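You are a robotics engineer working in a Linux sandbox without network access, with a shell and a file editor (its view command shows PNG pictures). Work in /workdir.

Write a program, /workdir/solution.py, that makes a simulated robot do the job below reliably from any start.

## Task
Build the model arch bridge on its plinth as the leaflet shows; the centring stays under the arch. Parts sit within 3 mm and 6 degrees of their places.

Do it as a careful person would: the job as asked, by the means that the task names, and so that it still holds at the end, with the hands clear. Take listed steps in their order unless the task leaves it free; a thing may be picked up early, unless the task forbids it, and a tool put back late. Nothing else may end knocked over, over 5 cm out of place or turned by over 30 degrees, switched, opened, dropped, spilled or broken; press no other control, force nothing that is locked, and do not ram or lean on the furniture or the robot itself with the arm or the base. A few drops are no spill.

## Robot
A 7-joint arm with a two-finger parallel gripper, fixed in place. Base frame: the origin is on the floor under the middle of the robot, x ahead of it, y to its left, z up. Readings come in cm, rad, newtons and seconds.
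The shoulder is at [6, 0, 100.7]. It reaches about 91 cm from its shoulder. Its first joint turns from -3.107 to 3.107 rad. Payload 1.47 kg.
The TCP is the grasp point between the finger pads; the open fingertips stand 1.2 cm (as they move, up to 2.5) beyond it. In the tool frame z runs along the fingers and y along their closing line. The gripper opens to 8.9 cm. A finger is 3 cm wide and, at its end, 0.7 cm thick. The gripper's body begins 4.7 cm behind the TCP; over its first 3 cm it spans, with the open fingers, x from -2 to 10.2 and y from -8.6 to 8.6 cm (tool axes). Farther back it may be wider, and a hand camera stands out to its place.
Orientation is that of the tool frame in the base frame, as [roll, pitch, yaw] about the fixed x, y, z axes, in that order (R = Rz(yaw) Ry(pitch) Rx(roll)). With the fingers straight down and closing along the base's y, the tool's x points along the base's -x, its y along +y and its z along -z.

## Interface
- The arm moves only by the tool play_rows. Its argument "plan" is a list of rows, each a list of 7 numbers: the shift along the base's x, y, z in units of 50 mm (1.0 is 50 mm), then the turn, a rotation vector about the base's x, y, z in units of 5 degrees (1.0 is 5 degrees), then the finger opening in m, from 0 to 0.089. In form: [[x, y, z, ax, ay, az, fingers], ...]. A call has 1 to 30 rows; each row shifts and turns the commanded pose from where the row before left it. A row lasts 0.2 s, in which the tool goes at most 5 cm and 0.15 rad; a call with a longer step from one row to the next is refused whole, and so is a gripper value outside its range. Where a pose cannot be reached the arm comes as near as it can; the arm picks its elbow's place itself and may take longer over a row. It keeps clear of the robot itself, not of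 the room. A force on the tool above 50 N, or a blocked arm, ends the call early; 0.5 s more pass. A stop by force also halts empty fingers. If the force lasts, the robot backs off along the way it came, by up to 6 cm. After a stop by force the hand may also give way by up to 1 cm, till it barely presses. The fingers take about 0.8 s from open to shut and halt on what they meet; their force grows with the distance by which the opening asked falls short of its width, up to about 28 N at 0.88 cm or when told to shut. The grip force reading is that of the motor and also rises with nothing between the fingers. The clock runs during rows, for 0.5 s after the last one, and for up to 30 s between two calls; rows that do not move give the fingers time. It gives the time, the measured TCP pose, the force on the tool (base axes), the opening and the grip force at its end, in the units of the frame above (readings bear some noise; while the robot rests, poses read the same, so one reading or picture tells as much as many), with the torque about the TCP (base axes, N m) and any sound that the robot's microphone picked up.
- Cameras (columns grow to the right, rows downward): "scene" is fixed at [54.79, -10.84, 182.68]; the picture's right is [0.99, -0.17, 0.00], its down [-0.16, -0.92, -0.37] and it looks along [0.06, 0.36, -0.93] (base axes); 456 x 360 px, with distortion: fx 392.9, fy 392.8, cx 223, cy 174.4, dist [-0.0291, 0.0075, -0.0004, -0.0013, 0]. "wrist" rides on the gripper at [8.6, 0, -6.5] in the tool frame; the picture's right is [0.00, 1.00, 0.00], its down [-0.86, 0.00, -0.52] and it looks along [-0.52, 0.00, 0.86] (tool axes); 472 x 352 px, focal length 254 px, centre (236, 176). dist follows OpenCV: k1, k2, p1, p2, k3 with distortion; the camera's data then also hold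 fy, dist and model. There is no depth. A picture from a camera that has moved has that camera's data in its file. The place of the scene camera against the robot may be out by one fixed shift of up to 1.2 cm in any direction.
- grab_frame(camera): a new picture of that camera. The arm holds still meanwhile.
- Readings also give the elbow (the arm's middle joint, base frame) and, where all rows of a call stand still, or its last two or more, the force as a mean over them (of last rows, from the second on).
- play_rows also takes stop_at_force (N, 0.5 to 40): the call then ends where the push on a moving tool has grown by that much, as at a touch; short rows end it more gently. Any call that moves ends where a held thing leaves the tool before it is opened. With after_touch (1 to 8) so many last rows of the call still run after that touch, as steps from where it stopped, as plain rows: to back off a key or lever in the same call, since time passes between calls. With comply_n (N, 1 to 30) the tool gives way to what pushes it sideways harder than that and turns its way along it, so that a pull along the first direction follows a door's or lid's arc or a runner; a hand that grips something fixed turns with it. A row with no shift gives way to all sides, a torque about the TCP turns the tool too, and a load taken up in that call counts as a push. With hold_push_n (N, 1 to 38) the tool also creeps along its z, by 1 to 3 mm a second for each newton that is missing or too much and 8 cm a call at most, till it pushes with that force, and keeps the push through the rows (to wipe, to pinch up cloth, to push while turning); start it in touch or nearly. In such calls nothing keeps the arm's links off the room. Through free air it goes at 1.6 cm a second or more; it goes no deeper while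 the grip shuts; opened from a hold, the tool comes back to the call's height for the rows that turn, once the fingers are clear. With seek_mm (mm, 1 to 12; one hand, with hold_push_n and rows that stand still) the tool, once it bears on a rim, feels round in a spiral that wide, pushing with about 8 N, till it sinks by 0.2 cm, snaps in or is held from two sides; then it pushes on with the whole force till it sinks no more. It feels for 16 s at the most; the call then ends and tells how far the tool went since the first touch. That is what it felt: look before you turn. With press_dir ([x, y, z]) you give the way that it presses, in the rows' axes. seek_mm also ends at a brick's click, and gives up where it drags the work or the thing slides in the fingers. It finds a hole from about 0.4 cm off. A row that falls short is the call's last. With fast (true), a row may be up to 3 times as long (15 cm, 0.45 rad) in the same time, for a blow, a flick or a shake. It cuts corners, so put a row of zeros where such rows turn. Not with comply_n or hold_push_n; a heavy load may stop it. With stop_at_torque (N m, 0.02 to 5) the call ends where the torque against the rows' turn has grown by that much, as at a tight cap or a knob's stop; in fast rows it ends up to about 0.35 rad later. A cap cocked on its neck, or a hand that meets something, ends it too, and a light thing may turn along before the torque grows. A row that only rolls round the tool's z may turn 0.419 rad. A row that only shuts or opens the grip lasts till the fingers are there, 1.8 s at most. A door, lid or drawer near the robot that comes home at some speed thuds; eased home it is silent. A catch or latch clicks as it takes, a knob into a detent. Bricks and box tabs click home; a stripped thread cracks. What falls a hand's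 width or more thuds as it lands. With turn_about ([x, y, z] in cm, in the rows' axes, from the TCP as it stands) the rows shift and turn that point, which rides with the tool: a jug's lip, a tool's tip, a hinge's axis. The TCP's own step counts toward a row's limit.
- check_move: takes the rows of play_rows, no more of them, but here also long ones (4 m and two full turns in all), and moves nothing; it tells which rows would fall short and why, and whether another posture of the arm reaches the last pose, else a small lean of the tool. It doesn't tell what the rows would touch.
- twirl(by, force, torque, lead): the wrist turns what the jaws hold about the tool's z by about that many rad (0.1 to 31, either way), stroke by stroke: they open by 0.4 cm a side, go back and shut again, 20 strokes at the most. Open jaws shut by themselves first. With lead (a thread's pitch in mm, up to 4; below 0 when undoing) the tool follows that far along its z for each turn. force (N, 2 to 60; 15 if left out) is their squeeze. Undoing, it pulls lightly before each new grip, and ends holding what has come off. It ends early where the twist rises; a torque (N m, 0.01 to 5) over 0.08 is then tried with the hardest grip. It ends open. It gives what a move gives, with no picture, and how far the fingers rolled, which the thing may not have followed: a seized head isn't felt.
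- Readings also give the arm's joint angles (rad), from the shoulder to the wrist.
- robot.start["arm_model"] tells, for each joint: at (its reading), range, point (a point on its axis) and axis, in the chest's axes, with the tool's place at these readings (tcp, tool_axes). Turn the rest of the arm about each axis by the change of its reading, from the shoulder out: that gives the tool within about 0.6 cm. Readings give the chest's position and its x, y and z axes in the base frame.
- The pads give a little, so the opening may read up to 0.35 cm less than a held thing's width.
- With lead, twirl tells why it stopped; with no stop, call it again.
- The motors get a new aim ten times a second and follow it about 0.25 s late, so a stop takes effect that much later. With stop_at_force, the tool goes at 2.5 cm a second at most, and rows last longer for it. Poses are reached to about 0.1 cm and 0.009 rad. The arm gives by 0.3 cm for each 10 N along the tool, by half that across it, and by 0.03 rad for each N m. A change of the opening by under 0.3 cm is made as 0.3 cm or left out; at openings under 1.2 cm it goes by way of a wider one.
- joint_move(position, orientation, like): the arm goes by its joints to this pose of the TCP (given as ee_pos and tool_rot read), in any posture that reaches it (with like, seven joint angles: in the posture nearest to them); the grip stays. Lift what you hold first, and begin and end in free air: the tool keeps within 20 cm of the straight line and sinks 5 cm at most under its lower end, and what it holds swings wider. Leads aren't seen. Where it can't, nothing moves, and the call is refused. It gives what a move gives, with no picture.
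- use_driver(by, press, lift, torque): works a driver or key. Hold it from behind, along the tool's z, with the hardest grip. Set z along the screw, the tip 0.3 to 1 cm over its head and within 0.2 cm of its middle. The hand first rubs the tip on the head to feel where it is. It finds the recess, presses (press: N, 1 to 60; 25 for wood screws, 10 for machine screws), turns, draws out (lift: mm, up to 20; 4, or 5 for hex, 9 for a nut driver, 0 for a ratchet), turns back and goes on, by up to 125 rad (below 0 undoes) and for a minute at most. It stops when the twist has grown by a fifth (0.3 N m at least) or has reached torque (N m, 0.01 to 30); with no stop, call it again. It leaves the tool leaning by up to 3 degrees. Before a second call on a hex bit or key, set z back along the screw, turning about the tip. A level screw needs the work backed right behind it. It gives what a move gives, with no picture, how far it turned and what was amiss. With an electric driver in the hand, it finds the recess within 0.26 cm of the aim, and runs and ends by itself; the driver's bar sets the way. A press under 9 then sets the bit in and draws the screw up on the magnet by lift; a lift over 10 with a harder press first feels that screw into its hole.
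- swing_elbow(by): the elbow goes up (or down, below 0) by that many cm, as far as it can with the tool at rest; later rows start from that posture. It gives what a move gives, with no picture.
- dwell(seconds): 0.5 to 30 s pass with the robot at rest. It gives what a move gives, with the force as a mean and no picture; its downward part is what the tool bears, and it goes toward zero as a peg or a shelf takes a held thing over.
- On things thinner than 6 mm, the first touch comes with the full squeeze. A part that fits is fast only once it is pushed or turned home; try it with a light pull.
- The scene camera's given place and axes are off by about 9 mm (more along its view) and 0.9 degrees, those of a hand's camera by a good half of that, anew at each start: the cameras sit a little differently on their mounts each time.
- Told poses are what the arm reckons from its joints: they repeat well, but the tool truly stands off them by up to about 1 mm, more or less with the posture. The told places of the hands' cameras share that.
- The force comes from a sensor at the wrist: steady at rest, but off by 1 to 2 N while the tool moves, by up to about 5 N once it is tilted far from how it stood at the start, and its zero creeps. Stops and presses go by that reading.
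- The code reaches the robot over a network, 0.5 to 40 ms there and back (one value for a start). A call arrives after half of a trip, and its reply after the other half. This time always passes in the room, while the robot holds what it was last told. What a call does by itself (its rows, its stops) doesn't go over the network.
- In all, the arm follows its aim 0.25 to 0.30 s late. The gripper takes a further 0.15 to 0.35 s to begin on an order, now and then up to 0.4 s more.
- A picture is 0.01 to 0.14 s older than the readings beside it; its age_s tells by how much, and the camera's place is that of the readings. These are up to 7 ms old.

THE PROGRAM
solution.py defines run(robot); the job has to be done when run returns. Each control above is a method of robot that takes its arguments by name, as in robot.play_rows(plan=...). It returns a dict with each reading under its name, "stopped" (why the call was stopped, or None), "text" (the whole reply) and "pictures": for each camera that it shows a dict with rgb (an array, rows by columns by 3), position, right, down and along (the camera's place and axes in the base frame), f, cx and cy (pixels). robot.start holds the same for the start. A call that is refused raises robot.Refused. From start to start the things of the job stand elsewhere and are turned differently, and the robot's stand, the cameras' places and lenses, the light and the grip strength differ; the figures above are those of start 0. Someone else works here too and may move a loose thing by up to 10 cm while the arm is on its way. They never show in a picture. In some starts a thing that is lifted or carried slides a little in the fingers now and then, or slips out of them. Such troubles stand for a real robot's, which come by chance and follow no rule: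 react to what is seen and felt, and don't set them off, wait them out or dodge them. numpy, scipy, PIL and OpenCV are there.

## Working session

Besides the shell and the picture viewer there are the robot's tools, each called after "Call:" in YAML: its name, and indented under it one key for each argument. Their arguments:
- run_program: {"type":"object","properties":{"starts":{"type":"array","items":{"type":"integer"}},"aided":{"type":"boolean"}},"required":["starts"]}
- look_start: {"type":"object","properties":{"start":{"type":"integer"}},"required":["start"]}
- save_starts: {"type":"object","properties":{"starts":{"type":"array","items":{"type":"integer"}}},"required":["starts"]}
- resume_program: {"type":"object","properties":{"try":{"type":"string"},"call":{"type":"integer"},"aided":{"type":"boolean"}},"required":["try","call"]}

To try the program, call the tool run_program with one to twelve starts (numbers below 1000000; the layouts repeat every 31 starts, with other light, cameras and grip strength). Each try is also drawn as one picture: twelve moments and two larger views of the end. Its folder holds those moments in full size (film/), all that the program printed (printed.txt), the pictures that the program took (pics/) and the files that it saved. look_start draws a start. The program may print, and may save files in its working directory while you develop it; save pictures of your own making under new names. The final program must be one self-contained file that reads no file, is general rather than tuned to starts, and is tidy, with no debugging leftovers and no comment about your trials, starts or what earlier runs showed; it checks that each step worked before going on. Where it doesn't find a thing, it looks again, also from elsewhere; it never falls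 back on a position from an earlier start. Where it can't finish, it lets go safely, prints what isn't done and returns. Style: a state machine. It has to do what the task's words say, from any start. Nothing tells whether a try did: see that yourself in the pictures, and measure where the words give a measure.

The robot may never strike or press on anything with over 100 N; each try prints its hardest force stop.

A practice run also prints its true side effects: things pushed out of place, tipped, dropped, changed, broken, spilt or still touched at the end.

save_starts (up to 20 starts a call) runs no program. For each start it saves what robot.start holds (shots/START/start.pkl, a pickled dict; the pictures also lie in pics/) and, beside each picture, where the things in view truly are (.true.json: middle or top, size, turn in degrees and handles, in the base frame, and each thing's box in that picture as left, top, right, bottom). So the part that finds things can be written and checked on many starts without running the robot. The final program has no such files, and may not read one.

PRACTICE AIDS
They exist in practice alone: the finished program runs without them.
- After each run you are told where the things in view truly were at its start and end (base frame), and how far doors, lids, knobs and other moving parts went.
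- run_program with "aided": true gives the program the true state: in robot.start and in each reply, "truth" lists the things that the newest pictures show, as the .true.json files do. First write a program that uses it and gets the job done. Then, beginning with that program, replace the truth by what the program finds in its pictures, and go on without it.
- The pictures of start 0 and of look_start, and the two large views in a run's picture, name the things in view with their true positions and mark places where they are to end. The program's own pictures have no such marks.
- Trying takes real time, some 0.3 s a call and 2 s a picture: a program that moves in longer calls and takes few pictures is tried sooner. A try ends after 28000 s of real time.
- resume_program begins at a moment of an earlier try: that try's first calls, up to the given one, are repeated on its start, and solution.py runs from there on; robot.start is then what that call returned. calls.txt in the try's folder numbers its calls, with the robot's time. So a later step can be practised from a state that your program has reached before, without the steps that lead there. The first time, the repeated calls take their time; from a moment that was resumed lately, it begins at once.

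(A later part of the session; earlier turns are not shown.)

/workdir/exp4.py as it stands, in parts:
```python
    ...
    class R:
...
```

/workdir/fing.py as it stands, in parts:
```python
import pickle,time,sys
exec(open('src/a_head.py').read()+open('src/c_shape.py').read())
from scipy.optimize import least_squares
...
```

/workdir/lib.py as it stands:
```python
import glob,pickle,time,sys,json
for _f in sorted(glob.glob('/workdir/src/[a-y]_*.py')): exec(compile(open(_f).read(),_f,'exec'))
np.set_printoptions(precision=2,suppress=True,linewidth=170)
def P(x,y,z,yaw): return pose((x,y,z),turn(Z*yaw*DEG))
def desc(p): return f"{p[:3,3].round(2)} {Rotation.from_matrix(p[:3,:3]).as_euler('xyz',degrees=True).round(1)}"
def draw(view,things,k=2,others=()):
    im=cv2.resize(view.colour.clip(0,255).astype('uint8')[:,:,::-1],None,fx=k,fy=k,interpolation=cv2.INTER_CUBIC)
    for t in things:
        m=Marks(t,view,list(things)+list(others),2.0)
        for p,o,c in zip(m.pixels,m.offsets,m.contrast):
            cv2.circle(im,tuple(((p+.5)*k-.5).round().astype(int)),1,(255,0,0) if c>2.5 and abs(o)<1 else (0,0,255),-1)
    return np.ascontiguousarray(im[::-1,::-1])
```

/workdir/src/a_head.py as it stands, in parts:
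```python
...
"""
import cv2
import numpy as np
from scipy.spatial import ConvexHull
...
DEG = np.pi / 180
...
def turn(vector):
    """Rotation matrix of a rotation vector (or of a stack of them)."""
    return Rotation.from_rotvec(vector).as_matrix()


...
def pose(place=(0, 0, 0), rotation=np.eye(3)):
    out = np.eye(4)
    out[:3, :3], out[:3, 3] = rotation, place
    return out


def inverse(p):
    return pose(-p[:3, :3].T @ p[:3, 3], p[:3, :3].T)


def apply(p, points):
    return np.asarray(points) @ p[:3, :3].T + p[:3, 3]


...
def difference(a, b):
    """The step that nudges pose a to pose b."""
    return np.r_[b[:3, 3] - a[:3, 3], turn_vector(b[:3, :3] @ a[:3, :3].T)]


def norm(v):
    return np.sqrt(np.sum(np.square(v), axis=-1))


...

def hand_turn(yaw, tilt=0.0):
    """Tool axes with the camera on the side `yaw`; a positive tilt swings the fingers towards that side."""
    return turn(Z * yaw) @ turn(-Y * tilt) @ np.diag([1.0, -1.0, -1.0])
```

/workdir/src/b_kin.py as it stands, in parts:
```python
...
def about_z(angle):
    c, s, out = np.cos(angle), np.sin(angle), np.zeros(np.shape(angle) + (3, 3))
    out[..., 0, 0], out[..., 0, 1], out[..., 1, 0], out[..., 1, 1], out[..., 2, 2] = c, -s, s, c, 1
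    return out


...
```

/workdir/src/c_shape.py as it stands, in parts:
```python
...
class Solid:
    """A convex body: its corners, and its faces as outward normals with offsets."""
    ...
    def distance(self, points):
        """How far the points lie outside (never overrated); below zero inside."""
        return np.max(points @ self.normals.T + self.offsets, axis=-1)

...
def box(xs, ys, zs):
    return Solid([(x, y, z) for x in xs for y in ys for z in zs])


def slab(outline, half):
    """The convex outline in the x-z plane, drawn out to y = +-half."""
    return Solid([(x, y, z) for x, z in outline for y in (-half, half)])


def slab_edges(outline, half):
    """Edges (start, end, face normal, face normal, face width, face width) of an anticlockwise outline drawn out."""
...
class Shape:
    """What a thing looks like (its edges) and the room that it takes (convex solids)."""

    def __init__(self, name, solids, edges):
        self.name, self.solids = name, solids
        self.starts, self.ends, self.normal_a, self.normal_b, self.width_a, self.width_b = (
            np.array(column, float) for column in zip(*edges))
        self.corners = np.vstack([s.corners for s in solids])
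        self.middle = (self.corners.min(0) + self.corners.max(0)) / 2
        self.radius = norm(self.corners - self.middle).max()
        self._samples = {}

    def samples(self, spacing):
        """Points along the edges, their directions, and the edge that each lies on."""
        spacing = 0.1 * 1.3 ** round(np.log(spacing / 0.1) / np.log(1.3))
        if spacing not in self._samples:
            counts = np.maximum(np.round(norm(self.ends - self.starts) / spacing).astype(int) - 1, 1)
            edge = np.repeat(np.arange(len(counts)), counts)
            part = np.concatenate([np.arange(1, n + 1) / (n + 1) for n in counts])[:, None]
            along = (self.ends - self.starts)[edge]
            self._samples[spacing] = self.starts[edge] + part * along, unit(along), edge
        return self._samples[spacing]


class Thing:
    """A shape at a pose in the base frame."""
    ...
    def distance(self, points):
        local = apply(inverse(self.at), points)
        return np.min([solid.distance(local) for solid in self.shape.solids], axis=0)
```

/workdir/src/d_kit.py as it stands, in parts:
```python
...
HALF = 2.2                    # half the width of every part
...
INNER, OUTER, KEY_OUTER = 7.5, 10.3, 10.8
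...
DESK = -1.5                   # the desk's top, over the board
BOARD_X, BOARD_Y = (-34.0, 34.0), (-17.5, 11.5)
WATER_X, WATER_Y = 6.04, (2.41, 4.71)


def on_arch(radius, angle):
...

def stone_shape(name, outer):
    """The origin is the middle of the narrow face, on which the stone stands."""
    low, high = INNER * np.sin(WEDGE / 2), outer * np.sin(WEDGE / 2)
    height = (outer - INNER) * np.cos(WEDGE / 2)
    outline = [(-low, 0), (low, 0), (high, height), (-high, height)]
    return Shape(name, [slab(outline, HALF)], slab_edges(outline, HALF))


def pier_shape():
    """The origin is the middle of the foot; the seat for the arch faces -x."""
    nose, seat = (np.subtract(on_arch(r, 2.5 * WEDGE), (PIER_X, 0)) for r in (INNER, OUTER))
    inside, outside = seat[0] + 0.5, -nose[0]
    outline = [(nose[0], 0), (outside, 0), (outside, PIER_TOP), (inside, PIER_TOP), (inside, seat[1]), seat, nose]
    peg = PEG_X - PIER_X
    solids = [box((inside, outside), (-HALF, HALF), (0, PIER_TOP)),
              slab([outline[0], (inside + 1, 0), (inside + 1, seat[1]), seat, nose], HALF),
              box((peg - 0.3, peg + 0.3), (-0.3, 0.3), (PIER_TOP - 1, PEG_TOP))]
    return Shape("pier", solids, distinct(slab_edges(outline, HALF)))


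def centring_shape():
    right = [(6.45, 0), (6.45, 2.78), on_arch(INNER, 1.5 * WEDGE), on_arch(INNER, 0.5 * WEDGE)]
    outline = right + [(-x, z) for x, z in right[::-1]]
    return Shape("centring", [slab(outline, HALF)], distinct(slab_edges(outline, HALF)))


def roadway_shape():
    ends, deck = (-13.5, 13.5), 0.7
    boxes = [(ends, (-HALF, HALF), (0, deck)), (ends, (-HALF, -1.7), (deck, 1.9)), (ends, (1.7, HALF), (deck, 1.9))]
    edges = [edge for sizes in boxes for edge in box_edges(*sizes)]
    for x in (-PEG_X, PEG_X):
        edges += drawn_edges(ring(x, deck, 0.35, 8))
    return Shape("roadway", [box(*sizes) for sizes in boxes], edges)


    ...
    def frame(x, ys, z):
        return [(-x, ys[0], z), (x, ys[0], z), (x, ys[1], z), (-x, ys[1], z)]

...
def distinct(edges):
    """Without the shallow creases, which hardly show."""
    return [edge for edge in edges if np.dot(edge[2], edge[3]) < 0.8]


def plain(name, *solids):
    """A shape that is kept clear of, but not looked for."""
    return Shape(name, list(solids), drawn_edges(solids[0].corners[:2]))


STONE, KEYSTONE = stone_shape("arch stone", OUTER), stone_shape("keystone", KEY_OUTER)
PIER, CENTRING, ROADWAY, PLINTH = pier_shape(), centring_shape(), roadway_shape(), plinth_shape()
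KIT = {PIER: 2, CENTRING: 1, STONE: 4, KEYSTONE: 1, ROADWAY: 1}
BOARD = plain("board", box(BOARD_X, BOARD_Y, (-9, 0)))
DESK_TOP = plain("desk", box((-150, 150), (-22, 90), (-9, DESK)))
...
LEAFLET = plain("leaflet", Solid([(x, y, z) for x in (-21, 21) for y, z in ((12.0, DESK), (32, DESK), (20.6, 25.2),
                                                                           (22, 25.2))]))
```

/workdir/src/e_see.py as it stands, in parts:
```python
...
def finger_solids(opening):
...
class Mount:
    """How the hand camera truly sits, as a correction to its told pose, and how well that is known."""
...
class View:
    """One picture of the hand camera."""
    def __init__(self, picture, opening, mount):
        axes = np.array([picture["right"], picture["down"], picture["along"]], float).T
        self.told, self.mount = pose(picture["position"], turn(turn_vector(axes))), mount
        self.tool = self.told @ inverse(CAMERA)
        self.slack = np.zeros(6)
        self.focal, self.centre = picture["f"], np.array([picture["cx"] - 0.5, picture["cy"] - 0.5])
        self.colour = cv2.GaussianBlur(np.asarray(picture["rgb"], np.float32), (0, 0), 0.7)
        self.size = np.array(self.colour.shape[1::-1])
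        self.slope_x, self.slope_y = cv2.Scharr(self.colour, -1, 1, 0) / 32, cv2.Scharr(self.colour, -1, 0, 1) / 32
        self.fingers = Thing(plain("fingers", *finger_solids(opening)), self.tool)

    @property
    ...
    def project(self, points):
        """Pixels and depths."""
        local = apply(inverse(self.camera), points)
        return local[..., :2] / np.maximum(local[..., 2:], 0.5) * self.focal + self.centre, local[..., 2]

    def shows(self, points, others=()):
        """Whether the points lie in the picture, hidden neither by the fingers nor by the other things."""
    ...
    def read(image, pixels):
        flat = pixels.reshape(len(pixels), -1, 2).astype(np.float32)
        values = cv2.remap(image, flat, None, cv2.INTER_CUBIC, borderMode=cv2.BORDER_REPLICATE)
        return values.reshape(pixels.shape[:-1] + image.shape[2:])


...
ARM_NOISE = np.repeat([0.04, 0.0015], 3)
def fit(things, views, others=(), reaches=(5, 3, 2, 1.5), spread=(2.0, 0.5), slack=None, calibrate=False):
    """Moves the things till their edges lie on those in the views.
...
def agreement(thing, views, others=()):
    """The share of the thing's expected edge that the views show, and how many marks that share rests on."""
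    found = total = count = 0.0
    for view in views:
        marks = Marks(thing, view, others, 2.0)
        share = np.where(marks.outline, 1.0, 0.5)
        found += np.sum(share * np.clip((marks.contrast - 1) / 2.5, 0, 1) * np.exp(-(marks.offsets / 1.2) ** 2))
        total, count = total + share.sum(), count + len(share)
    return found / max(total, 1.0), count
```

```bash
cd /workdir
cat > surv.py <<'EOF'
from lib import *
import os
FILES={int(f.split('start')[1].split('/')[0]):f for f in sorted(glob.glob('runs/*/survey.pkl'))}
NAMES={'bridge pier':PIER,'arch centring':CENTRING,'arch stone':STONE,'keystone':KEYSTONE,'roadway':ROADWAY}
def load(s):
    d=pickle.load(open(FILES[s],'rb')); m=Mount()
    views=[View(sh['pic'],sh['g'],m) for sh in d['shots']]; tags=[sh['tag'] for sh in d['shots']]
    pl=Thing(PLINTH,d['site'])
    cal=[v for v,t in zip(views,tags) if t in('P','over')]
    sd=fit([pl],cal,reaches=(12,9,6,4,3,2,1.5),slack=ARM_NOISE,calibrate=True)
    T={}
    for sh in d['shots']:
        for t in sh['truth']:
            if t['name'] in NAMES or t['name']=='bridge plinth': T[(t['name'],tuple(t['centre']))]=t
    return views,tags,pl,list(T.values()),d
if __name__=='__main__':
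  for s in FILES:
    views,tags,pl,T,d=load(s)
    tp=[t for t in T if t['name']=='bridge plinth'][0]
    out=[]
    things=[]
    for t in T:
        if t['name'] in NAMES and not t['tilt']:
            sh=NAMES[t['name']]; R=about_z(t['yaw']*DEG); th=Thing(sh,pose(t['centre']-R@sh.middle,R)); things.append((th,t))
    cols={}
    for th,t in things:
        oth=[o for o,_ in things]
        fit([th],views,oth,reaches=(4,3,2,1.5))
        out.append(f"{th.shape.name[:3]}{agreement(th,views,oth)[0]:.2f}/{norm(th.middle-t['centre']):.2f}")
    print(s,[round(agreement(pl,[v])[0],2) for v,t in zip(views,tags) if t in('P','over')],difference(np.eye(4),views[0].mount.correction)*[1,1,1,57,57,57],pl.middle-tp['centre'],'\n   ',' '.join(out))
EOF
time python surv.py 2>&1 | sed 's/np.float64//g'
```

```text
0 [(0.95), (0.83), (0.84), (0.94), (0.85), (0.79)] [ 0.07 -0.3  -0.53 -0.17 -0.69  0.27] [0.01 0.03 0.09] 
    pie0.86/0.13 cen0.88/0.07 arc0.92/0.09 arc0.90/0.09 arc0.88/0.12 arc0.88/0.09 key0.92/0.07 roa0.79/0.11
1 [(0.95), (0.79), (0.86), (0.86), (0.89), (0.86)] [ 0.34  0.06  0.22 -0.19 -0.58  0.41] [0.24 0.12 0.18] 
    pie0.87/0.35 pie0.77/0.35 cen0.89/0.30 arc0.93/0.22 arc0.90/0.22 arc0.84/0.34 key0.89/0.27 roa0.74/0.22
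33 [(0.93), (0.93), (0.93), (0.95), (0.94), (0.92)] [ 0.1  -0.17 -0.48  0.33  0.   -0.03] [-0.05  0.03  0.09] 
    pie0.83/0.14 pie0.85/0.18 cen0.82/0.09 arc0.81/0.09 arc0.82/0.13 arc0.87/0.08 key0.86/0.08 roa0.75/0.10
34 [(0.95), (0.95), (0.9), (0.9), (0.89), (0.96)] [-0.04  0.17 -0.45  0.04  0.04  0.61] [-0.06  0.02  0.07] 
    pie0.80/0.12 cen0.90/0.12 arc0.84/0.11 arc0.83/0.16 arc0.76/0.06 arc0.83/0.05 key0.91/0.10 roa0.71/0.14
35 [(0.84), (0.06), (0.13), (0.07), (0.4), (0.35)] [ 0.2   0.55 -1.43  0.34  0.27 -0.4 ] [0.08 0.33 1.61] 
    pie0.37/0.23 pie0.35/0.27 cen0.31/0.62 arc0.52/1.38 arc0.30/0.57 arc0.49/1.25 arc0.34/0.43 key0.22/0.49 roa0.49/0.57
36 [(0.94), (0.85), (0.81), (0.92), (0.86), (0.84)] [-0.29 -0.16 -0.24 -0.74 -0.07  0.33] [ 0.08 -0.06  0.11] 
    pie0.80/0.15 pie0.85/0.12 cen0.85/0.16 arc0.74/0.13 arc0.91/0.07 arc0.86/0.08 key0.86/0.11 roa0.74/0.12
37 [(0.96), (0.83), (0.89), (0.94), (0.86), (0.83)] [-0.2   0.27 -0.47 -0.84 -0.14 -0.07] [0.05 0.01 0.06] 
    pie0.90/0.09 cen0.92/0.07 arc0.85/0.08 arc0.90/0.08 arc0.90/0.08 roa0.77/0.09
38 [(0.98), (0.88), (0.92), (0.95), (0.91), (0.89)] [ 0.11 -0.1  -0.71 -0.61  0.03  0.18] [-0.03 -0.01  0.03] 
    pie0.85/0.04 pie0.87/0.09 cen0.91/0.09 arc0.74/0.13 arc0.90/0.13 arc0.91/0.16 arc0.92/0.16 key0.88/0.14 roa0.76/0.09
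39 [(0.95), (0.82), (0.81), (0.9), (0.85), (0.83)] [ 0.18  0.21  0.72  0.48 -0.12 -0.32] [0.   0.05 0.12] 
    pie0.75/0.18 pie0.73/0.08 cen0.82/0.23 arc0.80/0.21 arc0.78/0.20 arc0.85/0.10 arc0.90/0.14 key0.79/0.13 roa0.67/0.17
40 [(0.97), (0.86), (0.74), (0.92), (0.88), (0.74)] [ 0.5  -0.14  0.49  0.12  0.13  0.02] [ 0.01 -0.02  0.13] 
    pie0.83/0.19 pie0.80/0.14 cen0.84/0.10 arc0.85/0.11 arc0.89/0.12 arc0.87/0.10 key0.86/0.09 roa0.75/0.12
41 [(0.93), (0.86), (0.87), (0.86), (0.83), (0.8)] [ 0.36  0.15 -0.4  -0.29 -0.49  0.37] [-0.05 -0.1  -0.1 ] 
    pie0.76/0.15 pie0.79/0.18 cen0.82/0.13 arc0.80/0.14 arc0.82/0.13 arc0.79/0.21 arc0.88/0.22 key0.86/0.18 roa0.75/0.17
42 [(0.96), (0.91), (0.93), (0.96), (0.92), (0.95)] [ 0.22  0.07 -0.44 -0.42  0.37 -0.06] [-0.04  0.02  0.09] 
    pie0.86/0.20 pie0.85/0.11 cen0.93/0.14 arc0.85/0.20 arc0.84/0.18 arc0.92/0.15 arc0.92/0.12 key0.88/0.13 roa0.75/0.15
43 [(0.97), (0.89), (0.9), (0.91), (0.89), (0.9)] [-0.23 -0.06  0.74  0.09 -0.29 -0.02] [ 0.08 -0.02  0.13] 
    pie0.82/0.13 pie0.81/0.19 cen0.81/0.13 arc0.77/0.12 arc0.79/0.14 arc0.77/0.11 arc0.81/0.10 key0.84/0.10 roa0.70/0.09
44 [(0.96), (0.84), (0.73), (0.88), (0.87), (0.87)] [ 0.2  -0.06  0.17  0.34 -0.81  0.18] [-0.08 -0.02  0.03] 
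    pie0.81/0.13 pie0.79/0.19 cen0.90/0.15 arc0.87/0.17 arc0.87/0.20 arc0.91/0.15 key0.82/0.21 roa0.68/0.15
real	0m20.261s
user	0m20.200s
sys	0m0.169s
```

```bash
cd /workdir; cat > t_col.py <<'EOF'
from surv import *
import matplotlib; matplotlib.use('Agg'); import matplotlib.pyplot as plt
fig,ax=plt.subplots(3,4,figsize=(18,13)); ax=ax.ravel()
rng=np.random.default_rng(0)
for a,s in zip(ax,[f for f in FILES if f!=35]):
    views,tags,pl,T,d=load(s); things=[]
    for t in T:
        if t['name'] in NAMES and not t['tilt']:
            sh=NAMES[t['name']]; R=about_z(t['yaw']*DEG); things.append(Thing(sh,pose(t['centre']-R@sh.middle,R)))
    def plot(pts,c,oth):
        for v in views:
            k=v.shows(pts,oth)
            if k.any():
                col=np.log(View.read(v.colour,v.project(pts[k])[0][:,None])[:,0]+8)
                a.plot(col[:,0]-col[:,1],col[:,2]-col[:,1],'.',c=c,ms=2,alpha=.4)
    p=np.c_[rng.uniform(-33,33,200),rng.uniform(-16,10,200),np.zeros(200)]; p=p[(abs(p[:,0])>18)|(p[:,1]>6)]
    plot(apply(pl.at,p),'g',things)
    p=np.c_[rng.uniform(36,44,200)*rng.choice([-1,1],200),rng.uniform(-16,8,200),np.full(200,-1.5)]
    plot(apply(pl.at,p),'orange',things)
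    for th in things:
        c={'pier':'b','arch stone':'c','keystone':'r','centring':'k','roadway':'gray'}[th.shape.name]
        so=th.shape.solids[0]; w=rng.dirichlet(np.ones(len(so.corners))*.6,20)
        plot(apply(th.at,w@so.corners),c,[o for o in things if o is not th])
    a.set_xlim(-.6,1.2);a.set_ylim(-.9,.3);a.set_title(str(s));a.grid()
plt.tight_layout();plt.savefig('v/a.png',dpi=90)
EOF
python t_col.py
```

```text
Traceback (most recent call last):
  File "/workdir/t_col.py", line 2, in <module>
    import matplotlib; matplotlib.use('Agg'); import matplotlib.pyplot as plt
    ^^^^^^^^^^^^^^^^^
ModuleNotFoundError: No module named 'matplotlib'
```

View /workdir/v/a.png

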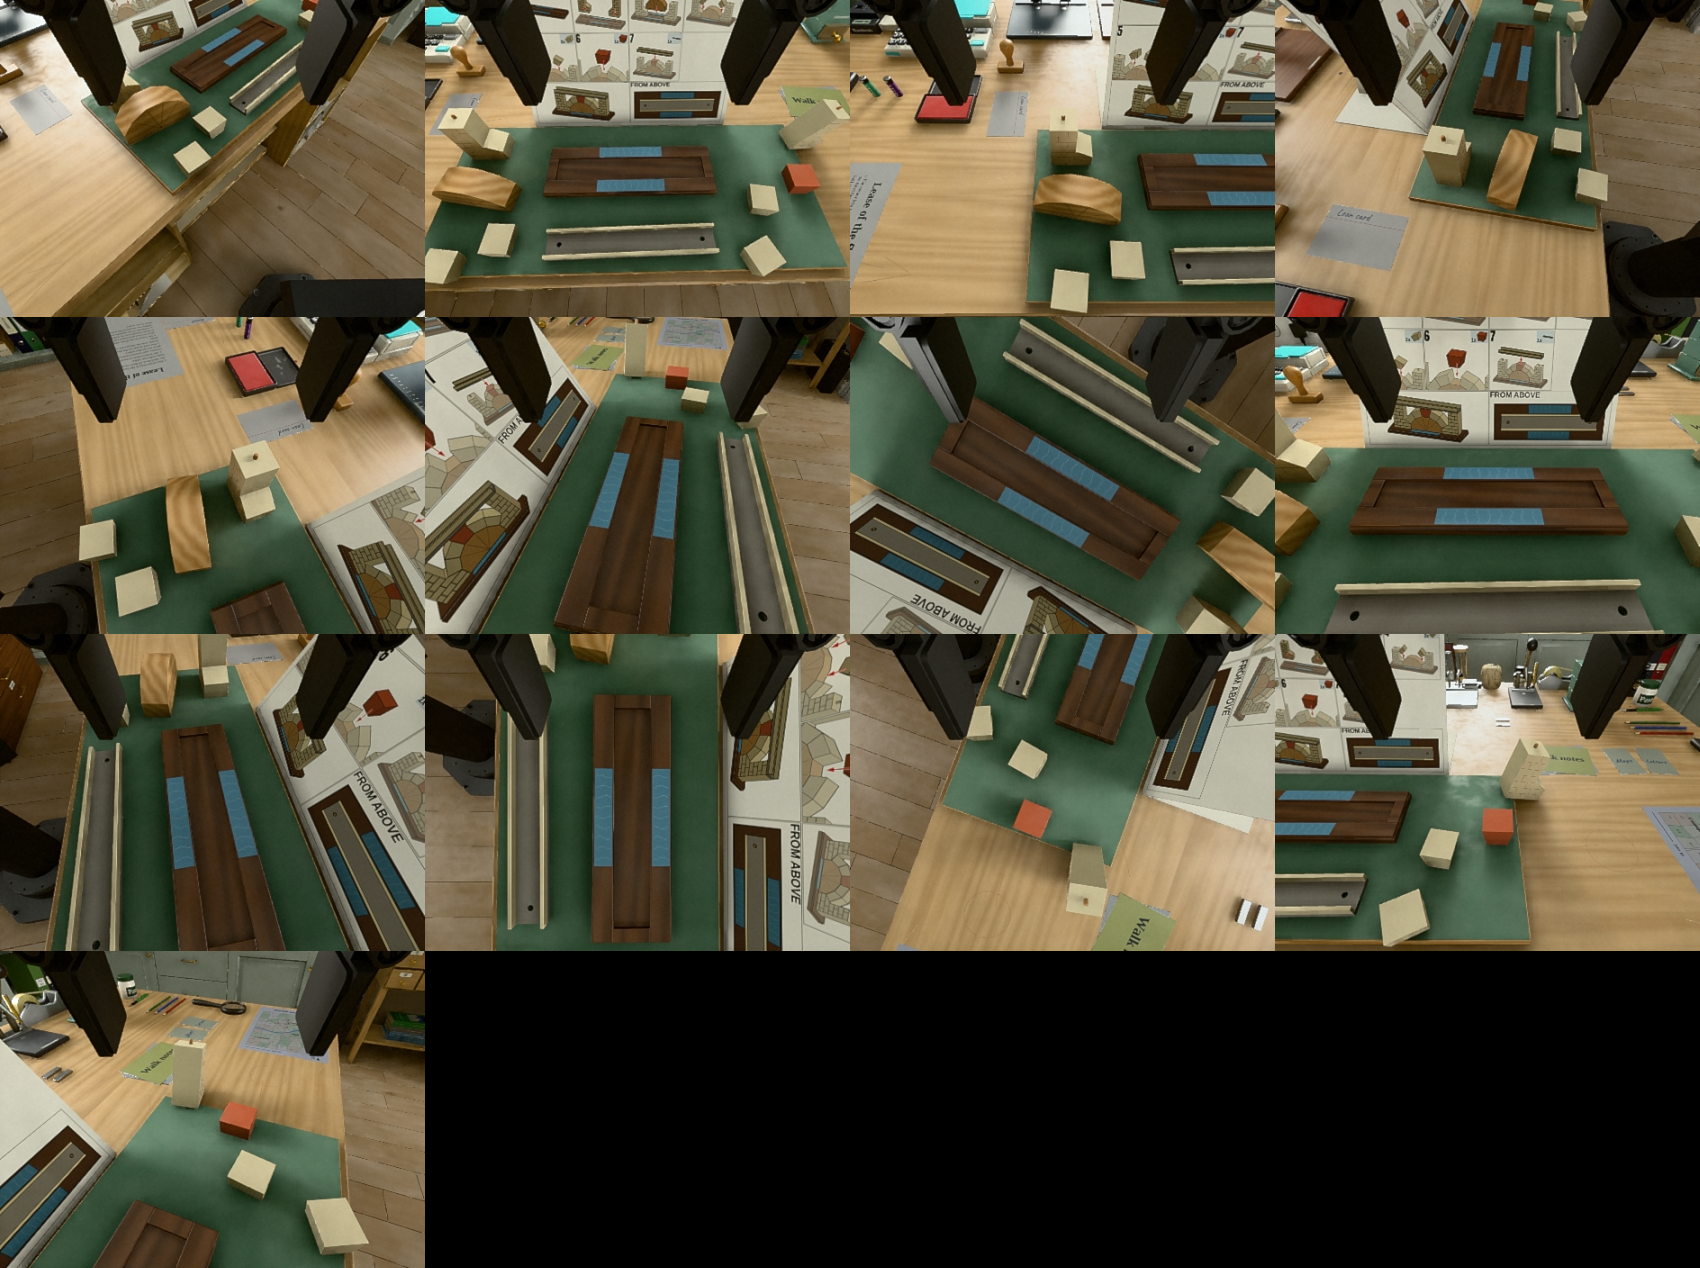

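```bash
cd /workdir; cat > t_col.py <<'EOF'
from surv import *
rng=np.random.default_rng(0)
for s in [f for f in FILES if f!=35]:
    views,tags,pl,T,d=load(s); things=[]; C={}
    for t in T:
        if t['name'] in NAMES and not t['tilt']:
            sh=NAMES[t['name']]; R=about_z(t['yaw']*DEG); things.append(Thing(sh,pose(t['centre']-R@sh.middle,R)))
    def plot(pts,c,oth):
        for v in views:
            k=v.shows(pts,oth)
            if k.any():
                col=np.log(View.read(v.colour,v.project(pts[k])[0][:,None])[:,0].clip(0)+8)
                C.setdefault(c,[]).append(np.c_[col[:,0]-col[:,1],col[:,2]-col[:,1]])
    p=np.c_[rng.uniform(-33,33,200),rng.uniform(-16,10,200),np.zeros(200)]; p=p[(abs(p[:,0])>18)|(p[:,1]>6)]
    plot(apply(pl.at,p),'mat',things)
    p=np.c_[rng.uniform(36,44,200)*rng.choice([-1,1],200),rng.uniform(-16,8,200),np.full(200,-1.5)]
    plot(apply(pl.at,p),'desk',things)
    for th in things:
        c={'pier':'st','arch stone':'st','keystone':'key','centring':'cen','roadway':'road'}[th.shape.name]
        so=th.shape.solids[0]; w=rng.dirichlet(np.ones(len(so.corners))*.6,20)
        plot(apply(th.at,w@so.corners),c,[o for o in things if o is not th])
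    print(s,' '.join(f"{c} "+"%d..%d/%d..%d"%tuple((np.percentile(np.vstack(C[c]),[4,96],axis=0).T.ravel()*100)) for c in ('mat','desk','st','cen','key') if c in C))
EOF
python t_col.py
```

```text
0 mat -41..-19/-52..-19 desk 7..21/-48..-29 st 5..16/-60..-21 cen 19..28/-56..-36 key 58..77/-125..-35
1 mat -30..-11/-42..-22 desk 8..25/-40..-23 st 4..15/-42..-21 cen 23..30/-51..-37 key 63..84/-120..-38
33 mat -30..-16/-29..-17 desk 7..21/-35..-21 st 6..16/-51..-19 cen 21..29/-52..-33 key 45..78/-90..-29
34 mat -29..-21/-19..-14 desk 16..19/-31..-24 st 4..11/-34..-17 cen 20..26/-40..-30 key 58..79/-109..-27
36 mat -31..-14/-24..-10 desk 10..22/-29..-17 st 7..19/-35..-13 cen 22..31/-41..-27 key 61..86/-85..-23
37 mat -30..-6/-56..-19 desk 13..72/-58..-23 st 13..27/-58..-22 cen 29..37/-60..-40
38 mat -41..-21/-35..-17 desk 15..19/-36..-27 st 4..13/-50..-19 cen 19..25/-43..-33 key 57..79/-116..-35
39 mat -31..-15/-29..-14 desk 18..23/-33..-25 st 2..18/-36..-17 cen 23..33/-51..-31 key 63..90/-103..-30
40 mat -19..-4/-47..-25 desk 13..31/-45..-27 st 10..24/-60..-28 cen 30..38/-59..-43 key 60..78/-58..-36
41 mat -52..-22/-20..-9 desk 15..19/-30..-20 st 4..15/-39..-13 cen 20..27/-40..-28 key 56..82/-86..-20
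42 mat -32..-14/-29..-16 desk 18..21/-33..-25 st 4..13/-38..-17 cen 22..30/-51..-33 key 61..83/-92..-30
43 mat -50..-30/-18..-10 desk 9..14/-28..-20 st -1..6/-36..-13 cen 15..22/-40..-29 key 55..83/-105..-24
44 mat -21..-3/-42..-21 desk 16..31/-43..-24 st 15..25/-43..-23 cen 31..44/-114..-37 key 71..91/-107..-39
```

```bash
cd /workdir; python - <<'EOF'
import re
p='src/c_shape.py'; s=open(p).read()
s=s.replace('''    """What a thing looks like (its edges) and the room that it takes (convex solids)."""

    def __init__(self, name, solids, edges):
        self.name, self.solids = name, solids
''','''    """The room that a thing takes (convex solids) and its looks: its edges and the range of log(red / green)."""

    def __init__(self, name, solids, edges, redness=(-9, 9)):
        self.name, self.solids, self.redness = name, solids, redness
''')
s=s.replace('''        self._samples = {}

''','''        self.core = np.vstack([0.45 * s.middle + 0.55 * s.corners for s in solids if s.radius > 1.5])
        self._samples = {}

    def resting_turns(self):
        """A rotation for each face on which the shape can lie on a level top."""
        hull, weights = Solid(self.corners), [ConvexHull(s.corners).volume for s in self.solids]
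        centre = np.average([s.middle for s in self.solids], axis=0, weights=weights)
        depths = -(hull.normals @ centre + hull.offsets)
        stable = hull.distance(centre + hull.normals * depths[:, None]) < 1e-4
        return np.array([Rotation.align_vectors([-Z], [normal])[0].as_matrix() for normal in hull.normals[stable]])

''')
open(p,'w').write(s)
p='src/d_kit.py'; s=open(p).read()
s=s.replace('WATER_X, WATER_Y = 6.04, (2.41, 4.71)\n','WATER_X, WATER_Y = 6.04, (2.41, 4.71)\nPALE, WOODEN, RED = (-0.06, 0.36), (0.1, 0.52), (0.4, 1.3)\n')
s=s.replace('def stone_shape(name, outer):','def stone_shape(name, outer, redness):').replace('slab_edges(outline, HALF))\n\n\ndef pier','slab_edges(outline, HALF), redness)\n\n\ndef pier')
s=s.replace('return Shape("pier", solids, distinct(slab_edges(outline, HALF)))','return Shape("pier", solids, distinct(slab_edges(outline, HALF)), PALE)')
s=s.replace('[slab(outline, HALF)], distinct(slab_edges(outline, HALF)))','[slab(outline, HALF)], distinct(slab_edges(outline, HALF)), WOODEN)')
s=s.replace('[box(*sizes) for sizes in boxes], edges)','[box(*sizes) for sizes in boxes], edges, PALE)')
s=s.replace('stone_shape("arch stone", OUTER), stone_shape("keystone", KEY_OUTER)','stone_shape("arch stone", OUTER, PALE), stone_shape("keystone", KEY_OUTER, RED)')
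open(p,'w').write(s)
p='src/e_see.py'; s=open(p).read()
s=s.replace('''        self.fingers = Thing(plain("fingers", *finger_solids(opening)), self.tool)
''','''        self.redness = np.log((self.colour[..., 0] + 8) / (self.colour[..., 1] + 8))
        self.fingers = Thing(plain("fingers", *finger_solids(opening)), self.tool)

    @functools.cached_property
    def edge_distances(self):
        """For each of eight directions, how many pixels each pixel lies from an edge that runs that way."""
        xx, xy, yy = (cv2.GaussianBlur(np.sum(a * b, 2), (0, 0), 0.8) for a, b in (
            (self.slope_x, self.slope_x), (self.slope_x, self.slope_y), (self.slope_y, self.slope_y)))
        angle, strength = np.arctan2(2 * xy, xx - yy) / 2, np.sqrt(np.hypot(xx - yy, 2 * xy))
        slopes = [(20 * strength * part).astype(np.int16) for part in (np.cos(angle), np.sin(angle))]
        maps = np.full((8,) + angle.shape, 99, np.float32)
        for least, handicap in ((3, 2.0), (7, 0.0)):
            edges = cv2.Canny(*slopes, 20 * least, 30 * least, L2gradient=True) > 0
            for k in range(8):
                along = edges & (np.abs(np.cos(angle - k * np.pi / 8)) < 0.3)
                maps[k] = np.minimum(maps[k], cv2.distanceTransform(np.uint8(~along), cv2.DIST_L2, 3) + handicap)
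        return maps

    def uncovered(self, things):
        """A mask of the pixels that neither the fingers nor the things cover."""
        mask = np.zeros(self.redness.shape, np.uint8)
        mask[3:-3, 3:-3] = 1
        for thing in [self.fingers] + list(things):
            for solid in thing.shape.solids:
                outline = cv2.convexHull(self.project(apply(thing.at, solid.corners))[0].round().astype(np.int32))
                cv2.fillConvexPoly(mask, outline, 0)
        return cv2.erode(mask, np.ones((5, 5), np.uint8))
''')
s=s.replace('''    """The share of the thing's expected edge that the views show, and how many marks that share rests on."""
    found = total = count = 0.0
    for view in views:
''','''    """The share of the thing's edges and colour that the views bear out, and how many marks that rests on."""
    found = total = count = 0.0
    core, coloured = apply(thing.at, thing.shape.core), [1.0]
    for view in views:
        shown = core[view.shows(core, [other for other in others if other is not thing])]
        columns, rows = view.project(shown)[0].round().astype(int).T
        coloured.extend(within(view.redness[rows, columns], thing.shape.redness))
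''')
s=s.replace("return found / max(total, 1.0), count","return found / max(total, 1.0) * min(np.mean(coloured) + 0.1, 1.0), count")
open(p,'w').write(s)
p='src/a_head.py'; s=open(p).read()
s=s.replace('import cv2\n','import functools\n\nimport cv2\n')
s=s.replace('def hand_turn(','''def within(value, bounds):
    return (value > bounds[0]) & (value < bounds[1])


def poses(places, rotations):
    """A stack of poses."""
    out = np.tile(np.eye(4), (len(rotations), 1, 1))
    out[:, :3, :3], out[:, :3, 3] = rotations, places
    return out


def hand_turn(''')
open(p,'w').write(s)
EOF
cat > src/f_parts.py <<'EOF'


# ---------------------------------------------------------------- finding the parts

class Ground:
    """A map of the heights on which a part may lie, in the site frame."""
    CORNER, CELLS, STEP = np.array([-56.0, -26.0]), np.array([448, 240]), 0.25

    def __init__(self, site, things):
        grid = self.CORNER + self.STEP * (np.moveaxis(np.indices(self.CELLS), 0, -1) + 0.5)
        self.heights = np.full(self.CELLS, -99.0)
        for thing in things:
            at = inverse(site) @ thing.at
            for solid in thing.shape.solids:
                corners = apply(at, solid.corners)[:, :2]
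                under = np.all(within(grid, (corners.min(0), corners.max(0))), axis=-1)
                normals = solid.normals @ at[:3, :3].T
                rise = np.where(np.abs(normals[:, 2]) < 1e-6, 1e-6, normals[:, 2])
                cuts = -(grid[under] @ normals[:, :2].T + solid.offsets - normals @ at[:3, 3]) / rise
                top, bottom = cuts[:, rise > 0].min(1), cuts[:, rise < 0].max(1)
                self.heights[under] = np.maximum(self.heights[under], np.where(top > bottom, top, -99))
        self.heights = cv2.erode(self.heights, np.ones((3, 3), np.uint8))

    def height(self, points):
        cells = np.clip(((points[..., :2] - self.CORNER) / self.STEP).astype(int), 0, self.CELLS - 1)
        return self.heights[cells[..., 0], cells[..., 1]]

    def lay(self, shape, middles, rotations):
        """The poses at which the shape, with its middle over these places, comes to bear."""
        local = np.vstack([shape.corners, shape.samples(shape.radius / 2)[0]]) - shape.middle
        points = local @ rotations.transpose(0, 2, 1)
        points[..., :2] += middles[:, None, :2]
        places = np.c_[middles[:, :2], np.max(self.height(points) - points[..., 2], axis=1)]
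        return poses(places - rotations @ shape.middle, rotations)


def likeness(shape, guesses, views, masks, blur):
    """For each guessed pose, how well edges (to within `blur` cm) and colour in the views bear it out."""
    local, along, edge = shape.samples(shape.radius / 3.2)
    pick = np.linspace(0, len(local) - 1, min(len(local), 48)).astype(int)
    local, along, edge = np.float32(local[pick]), np.float32(along[pick]), edge[pick]
    points = np.vstack([local, np.float32(shape.core)])
    found, total, coloured, shown = np.zeros((4, len(guesses)))
    for view, mask in zip(views, masks):
        pixels, depths = view.project(guesses[:, :3, 3] + guesses[:, :3, :3] @ shape.middle)
        rows = np.flatnonzero((depths > shape.radius) & np.all(within(pixels, (0, view.size)), axis=1))
        seen = np.float32(inverse(view.camera) @ guesses[rows])
        x, y, z = ((seen[:, k, :3] @ points.T) + seen[:, k, 3:] for k in range(3))
        x, y = x / z, y / z
        at = (np.clip(y * view.focal + view.centre[1] + 0.5, 0, view.size[1] - 1).astype(np.int32) * view.size[0]
              + np.clip(x * view.focal + view.centre[0] + 0.5, 0, view.size[0] - 1).astype(np.int32))
        n, free = len(local), mask.ravel()[at]
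        coloured[rows] += np.sum(free[:, n:] * within(view.redness.ravel()[at[:, n:]], shape.redness), 1)
        shown[rows] += free[:, n:].sum(1)
        eyes = -np.einsum("nij,ni->nj", seen[:, :3, :3], seen[:, :3, 3])
        a, b = (eyes @ np.float32(m[edge].T) > np.sum(m[edge] * local, 1) for m in (shape.normal_a, shape.normal_b))
        weights = free[:, :n] * ((a | b) - np.float32(0.5) * (a & b))
        dx, dy, dz = (seen[:, k, :3] @ along.T for k in range(3))
        way = (np.arctan2(dy - y[:, :n] * dz, dx - x[:, :n] * dz) * (8 / np.pi) + 8.5).astype(np.int32) % 8
        gaps = view.edge_distances.ravel()[way * mask.size + at[:, :n]] * z[:, :n] / (view.focal * blur)
        found[rows] += np.sum(weights / (1 + gaps * gaps), 1)
        total[rows] += weights.sum(1)
    return found / (total + 0.25 * len(local)) * (coloured / (shown + 1)) ** 2


def leaders(scores, groups, each):
    """The indices of the best `each` of every group, the best first."""
    order = np.lexsort((-scores, groups))
    order = order[np.arange(len(order)) - np.searchsorted(groups[order], groups[order]) < each]
    return order[np.argsort(-scores[order])]


def guess_poses(shape, views, site, ground, places, masks, random):
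    """Likely poses of the shape with its middle near the places, by a search that narrows round the best."""
    rests = shape.resting_turns()
    count = int(np.clip(len(places) * 15 * shape.radius, 6000, 60000))
    leans = random.normal(size=(count, 3)) * random.choice([0, 0, 0.35], size=(count, 1))
    rotations = turn(leans) @ about_z(random.uniform(0, 2 * np.pi, count)) @ rests[random.integers(len(rests), size=count)]
    middles = places[random.integers(len(places), size=count)] + random.uniform(-0.5, 0.5, (count, 3))
    for blur, kept in zip(0.7 * 0.84 ** np.arange(9), (700, 400, 300, 200, 150, 120, 100, 80, 60)):
        guesses = site @ ground.lay(shape, middles, rotations)
        scores = np.concatenate([likeness(shape, guesses[k:k + 5000], views, masks, blur)
                                 for k in range(0, len(guesses), 5000)])
        facing = np.argmax(np.c_[rotations[:, 2], -rotations[:, 2]], 1)
        groups = np.c_[np.round(middles[:, :2] / 3), facing, np.abs(rotations[:, 0, :2]).argmax(1)] @ [1e4, 100, 2, 1]
        best = leaders(scores, groups, 3)[:kept]
        parents = np.repeat(best, 12)
        noise = random.normal(size=(len(parents), 6)) * blur * random.uniform(0.2, 1, (len(parents), 1))
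        noise[:, 3:5] *= random.integers(2, size=(len(parents), 1))
        middles = np.vstack([middles[best], middles[parents] + noise[:, :3]])
        rotations = np.vstack([rotations[best], turn(noise[:, 3:] * 1.3 / shape.radius) @ rotations[parents]])
    return guesses[leaders(scores, groups, 1)[:24]]


def find_parts(shape, count, views, site, fixtures, known, region):
    """Up to `count` things of that shape, other than the known ones, with their middles in the region (x, y)."""
    random, ground = np.random.default_rng(len(views)), Ground(site, fixtures + known)
    masks = [view.uncovered(known) for view in views]
    places = np.array([(x, y, 0.0) for x in np.arange(*region[0]) for y in np.arange(*region[1])])
    places[:, 2] = ground.height(places) + (0.5 if shape is ROADWAY else 1.3)
    votes = np.zeros((2, len(places)))
    for view, mask in zip(views, masks):
        columns, rows = np.clip(view.project(apply(site, places))[0], 0, view.size - 1).astype(int).T
        votes += mask[rows, columns] * [within(view.redness[rows, columns], shape.redness), np.ones(len(rows))]
    places = places[(votes[0] > 0.7 * votes[1]) & within(places[:, 2], (DESK, 13))]
    if not len(places):
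        return []
    rivals = []
    for guess in guess_poses(shape, views, site, ground, places, masks, random):
        thing = Thing(shape, guess)
        showing = [view for view in views if view.shows(apply(guess, shape.core), known).any()]
        if showing:
            fit([thing], showing, known, reaches=(3, 2, 1.5), spread=(0.5, 0.2))
            rivals.append((agreement(thing, showing, known)[0], thing))
    return sorted(rivals, key=lambda r: -r[0])
EOF
cat > t_find.py <<'EOF'
from surv import *
for s in ([int(a) for a in sys.argv[1:]] or FILES):
    views,tags,pl,T,d=load(s); site=pl.at; known=[]
    fixtures=[Thing(x,site) for x in (BOARD,DESK_TOP,PLINTH,LEAFLET)]
    print('==',s)
    for shape in (ROADWAY,PIER,CENTRING,KEYSTONE,STONE):
        t0=time.time()
        r=find_parts(shape,KIT[shape],views,site,fixtures,known,((-46,46),(-21,26)))
        tr=[t for t in T if NAMES.get(t['name']) is shape]
        out=[];got=[]
        for sc,th in r:
            e=min(norm(th.middle-t['centre']) for t in tr)
            if any(norm(th.middle-g.middle)<2.5 for g in got): 
                if len(out)<9: out.append(f"({sc:.2f}/{e:.1f})")
                continue
            got.append(th); out.append(f"{sc:.2f}/{e:.1f}")
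            if len(got)<=KIT[shape]: known.append(th)
        print('  ',shape.name[:5],'%.1fs'%(time.time()-t0),' '.join(out[:12]))
EOF
python t_find.py 0 37 40
```

```text
== 0
   roadw 8.2s 0.68/2.3 (0.68/3.3) 0.63/3.9 (0.63/0.2) (0.63/4.3) (0.58/2.4) (0.55/4.4) (0.53/0.4) (0.52/2.9) 0.52/0.5 0.35/28.0 0.33/46.7
   pier 4.1s 0.86/0.1 0.52/10.6 (0.52/10.6) 0.51/36.3 (0.49/11.0) (0.47/36.6) (0.45/10.4) (0.44/10.1) (0.44/10.1) 0.44/1.6 0.44/2.6 0.44/9.4
   centr 3.0s 0.51/61.7 (0.51/61.7) 0.50/41.9 0.50/78.5 0.47/34.0 0.47/76.6 0.46/31.3 (0.46/31.6) 0.46/20.5 0.45/63.7 0.44/36.8 0.40/46.4
   keyst 2.0s 0.93/0.1 (0.73/0.1) (0.65/0.5) (0.63/0.6) (0.62/0.5) (0.62/0.5) (0.61/0.3) (0.57/0.5) (0.56/0.6)
   arch  3.3s 0.92/0.1 0.90/0.1 0.88/0.1 (0.88/0.1) 0.88/0.1 (0.88/0.1) (0.69/0.1) (0.66/0.4) (0.63/0.1)
== 37
   roadw 6.8s 0.70/0.8 (0.68/1.7) 0.68/1.7 (0.64/0.2) (0.60/2.0) (0.51/1.6) (0.51/0.4) (0.50/1.6) (0.50/1.7) 0.39/56.2 0.26/28.8 0.25/28.4
   pier 2.4s 0.90/0.1 (0.90/0.1) (0.90/0.1) (0.90/0.1) (0.90/0.1) 0.72/0.1 (0.72/0.1) (0.72/0.1) (0.72/0.1) 0.56/23.0 0.39/20.9 0.36/17.4
   centr 2.9s 0.92/0.1 (0.92/0.1) (0.89/0.0) (0.78/0.1) (0.52/1.3) (0.51/1.3) 0.49/34.4 (0.49/34.1) 0.49/60.7 0.49/31.5 0.48/2.7 0.48/21.1
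   keyst 1.5s 0.87/0.0 (0.87/0.0) (0.87/0.0) (0.87/0.0) (0.87/0.0) (0.87/0.0) (0.87/0.0) (0.87/0.1) (0.61/0.5)
   arch  2.2s 0.96/0.1 (0.96/0.1) (0.96/0.1) (0.96/0.1) 0.90/0.1 0.90/0.1 (0.90/0.1) 0.85/0.1 (0.85/0.1)
== 40
   roadw 5.0s 0.75/0.1 0.61/3.4 (0.59/2.4) (0.58/3.5) (0.57/4.5) 0.57/5.9 (0.57/4.5) 0.55/5.0 (0.54/1.3) 0.44/10.9 0.38/2.8 0.36/11.7
   pier 2.7s 0.83/0.2 0.79/0.1 (0.50/2.2) 0.42/28.2 (0.40/2.0) 0.34/10.5 (0.34/1.1) 0.31/20.6 (0.31/20.7) 0.30/23.4 0.30/13.8 0.27/27.2
   centr 3.0s 0.85/0.1 (0.71/0.4) (0.48/0.1) 0.47/36.1 (0.47/36.0) (0.45/35.6) (0.45/0.5) 0.44/26.9 0.43/32.1 0.41/33.3 0.39/29.5
   keyst 3.0s 0.87/0.1 (0.62/0.0) (0.55/0.7) (0.50/0.6) (0.48/0.7) (0.46/0.7) (0.45/0.5) (0.43/0.7) (0.35/1.2) 0.26/38.4
   arch  3.2s 0.91/0.1 (0.91/0.1) 0.89/0.1 0.89/0.1 0.85/0.1 (0.64/0.1) (0.61/0.1) (0.61/0.7) (0.57/0.4)
```

```bash
cd /workdir; cat > t_e.py <<'EOF'
from surv import *
ims=[]
for s,k in ((0,10),(37,9),(40,10),(44,11)):
    views,tags,pl,T,d=load(s); v=views[k]
    e=v.edge_distances.min(0); im=np.full(e.shape+(3,),255,np.uint8); im[np.isclose(v.edge_distances,2.0).any(0)&(e>1.5)]=(180,180,255); im[e==0]=0
    ims.append(np.vstack([v.colour.astype('uint8')[::-1,::-1,::-1],im[::-1,::-1]]))
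cv2.imwrite('v/a.png',np.hstack(ims))
EOF
python t_e.py
```

```text
(no output)
```

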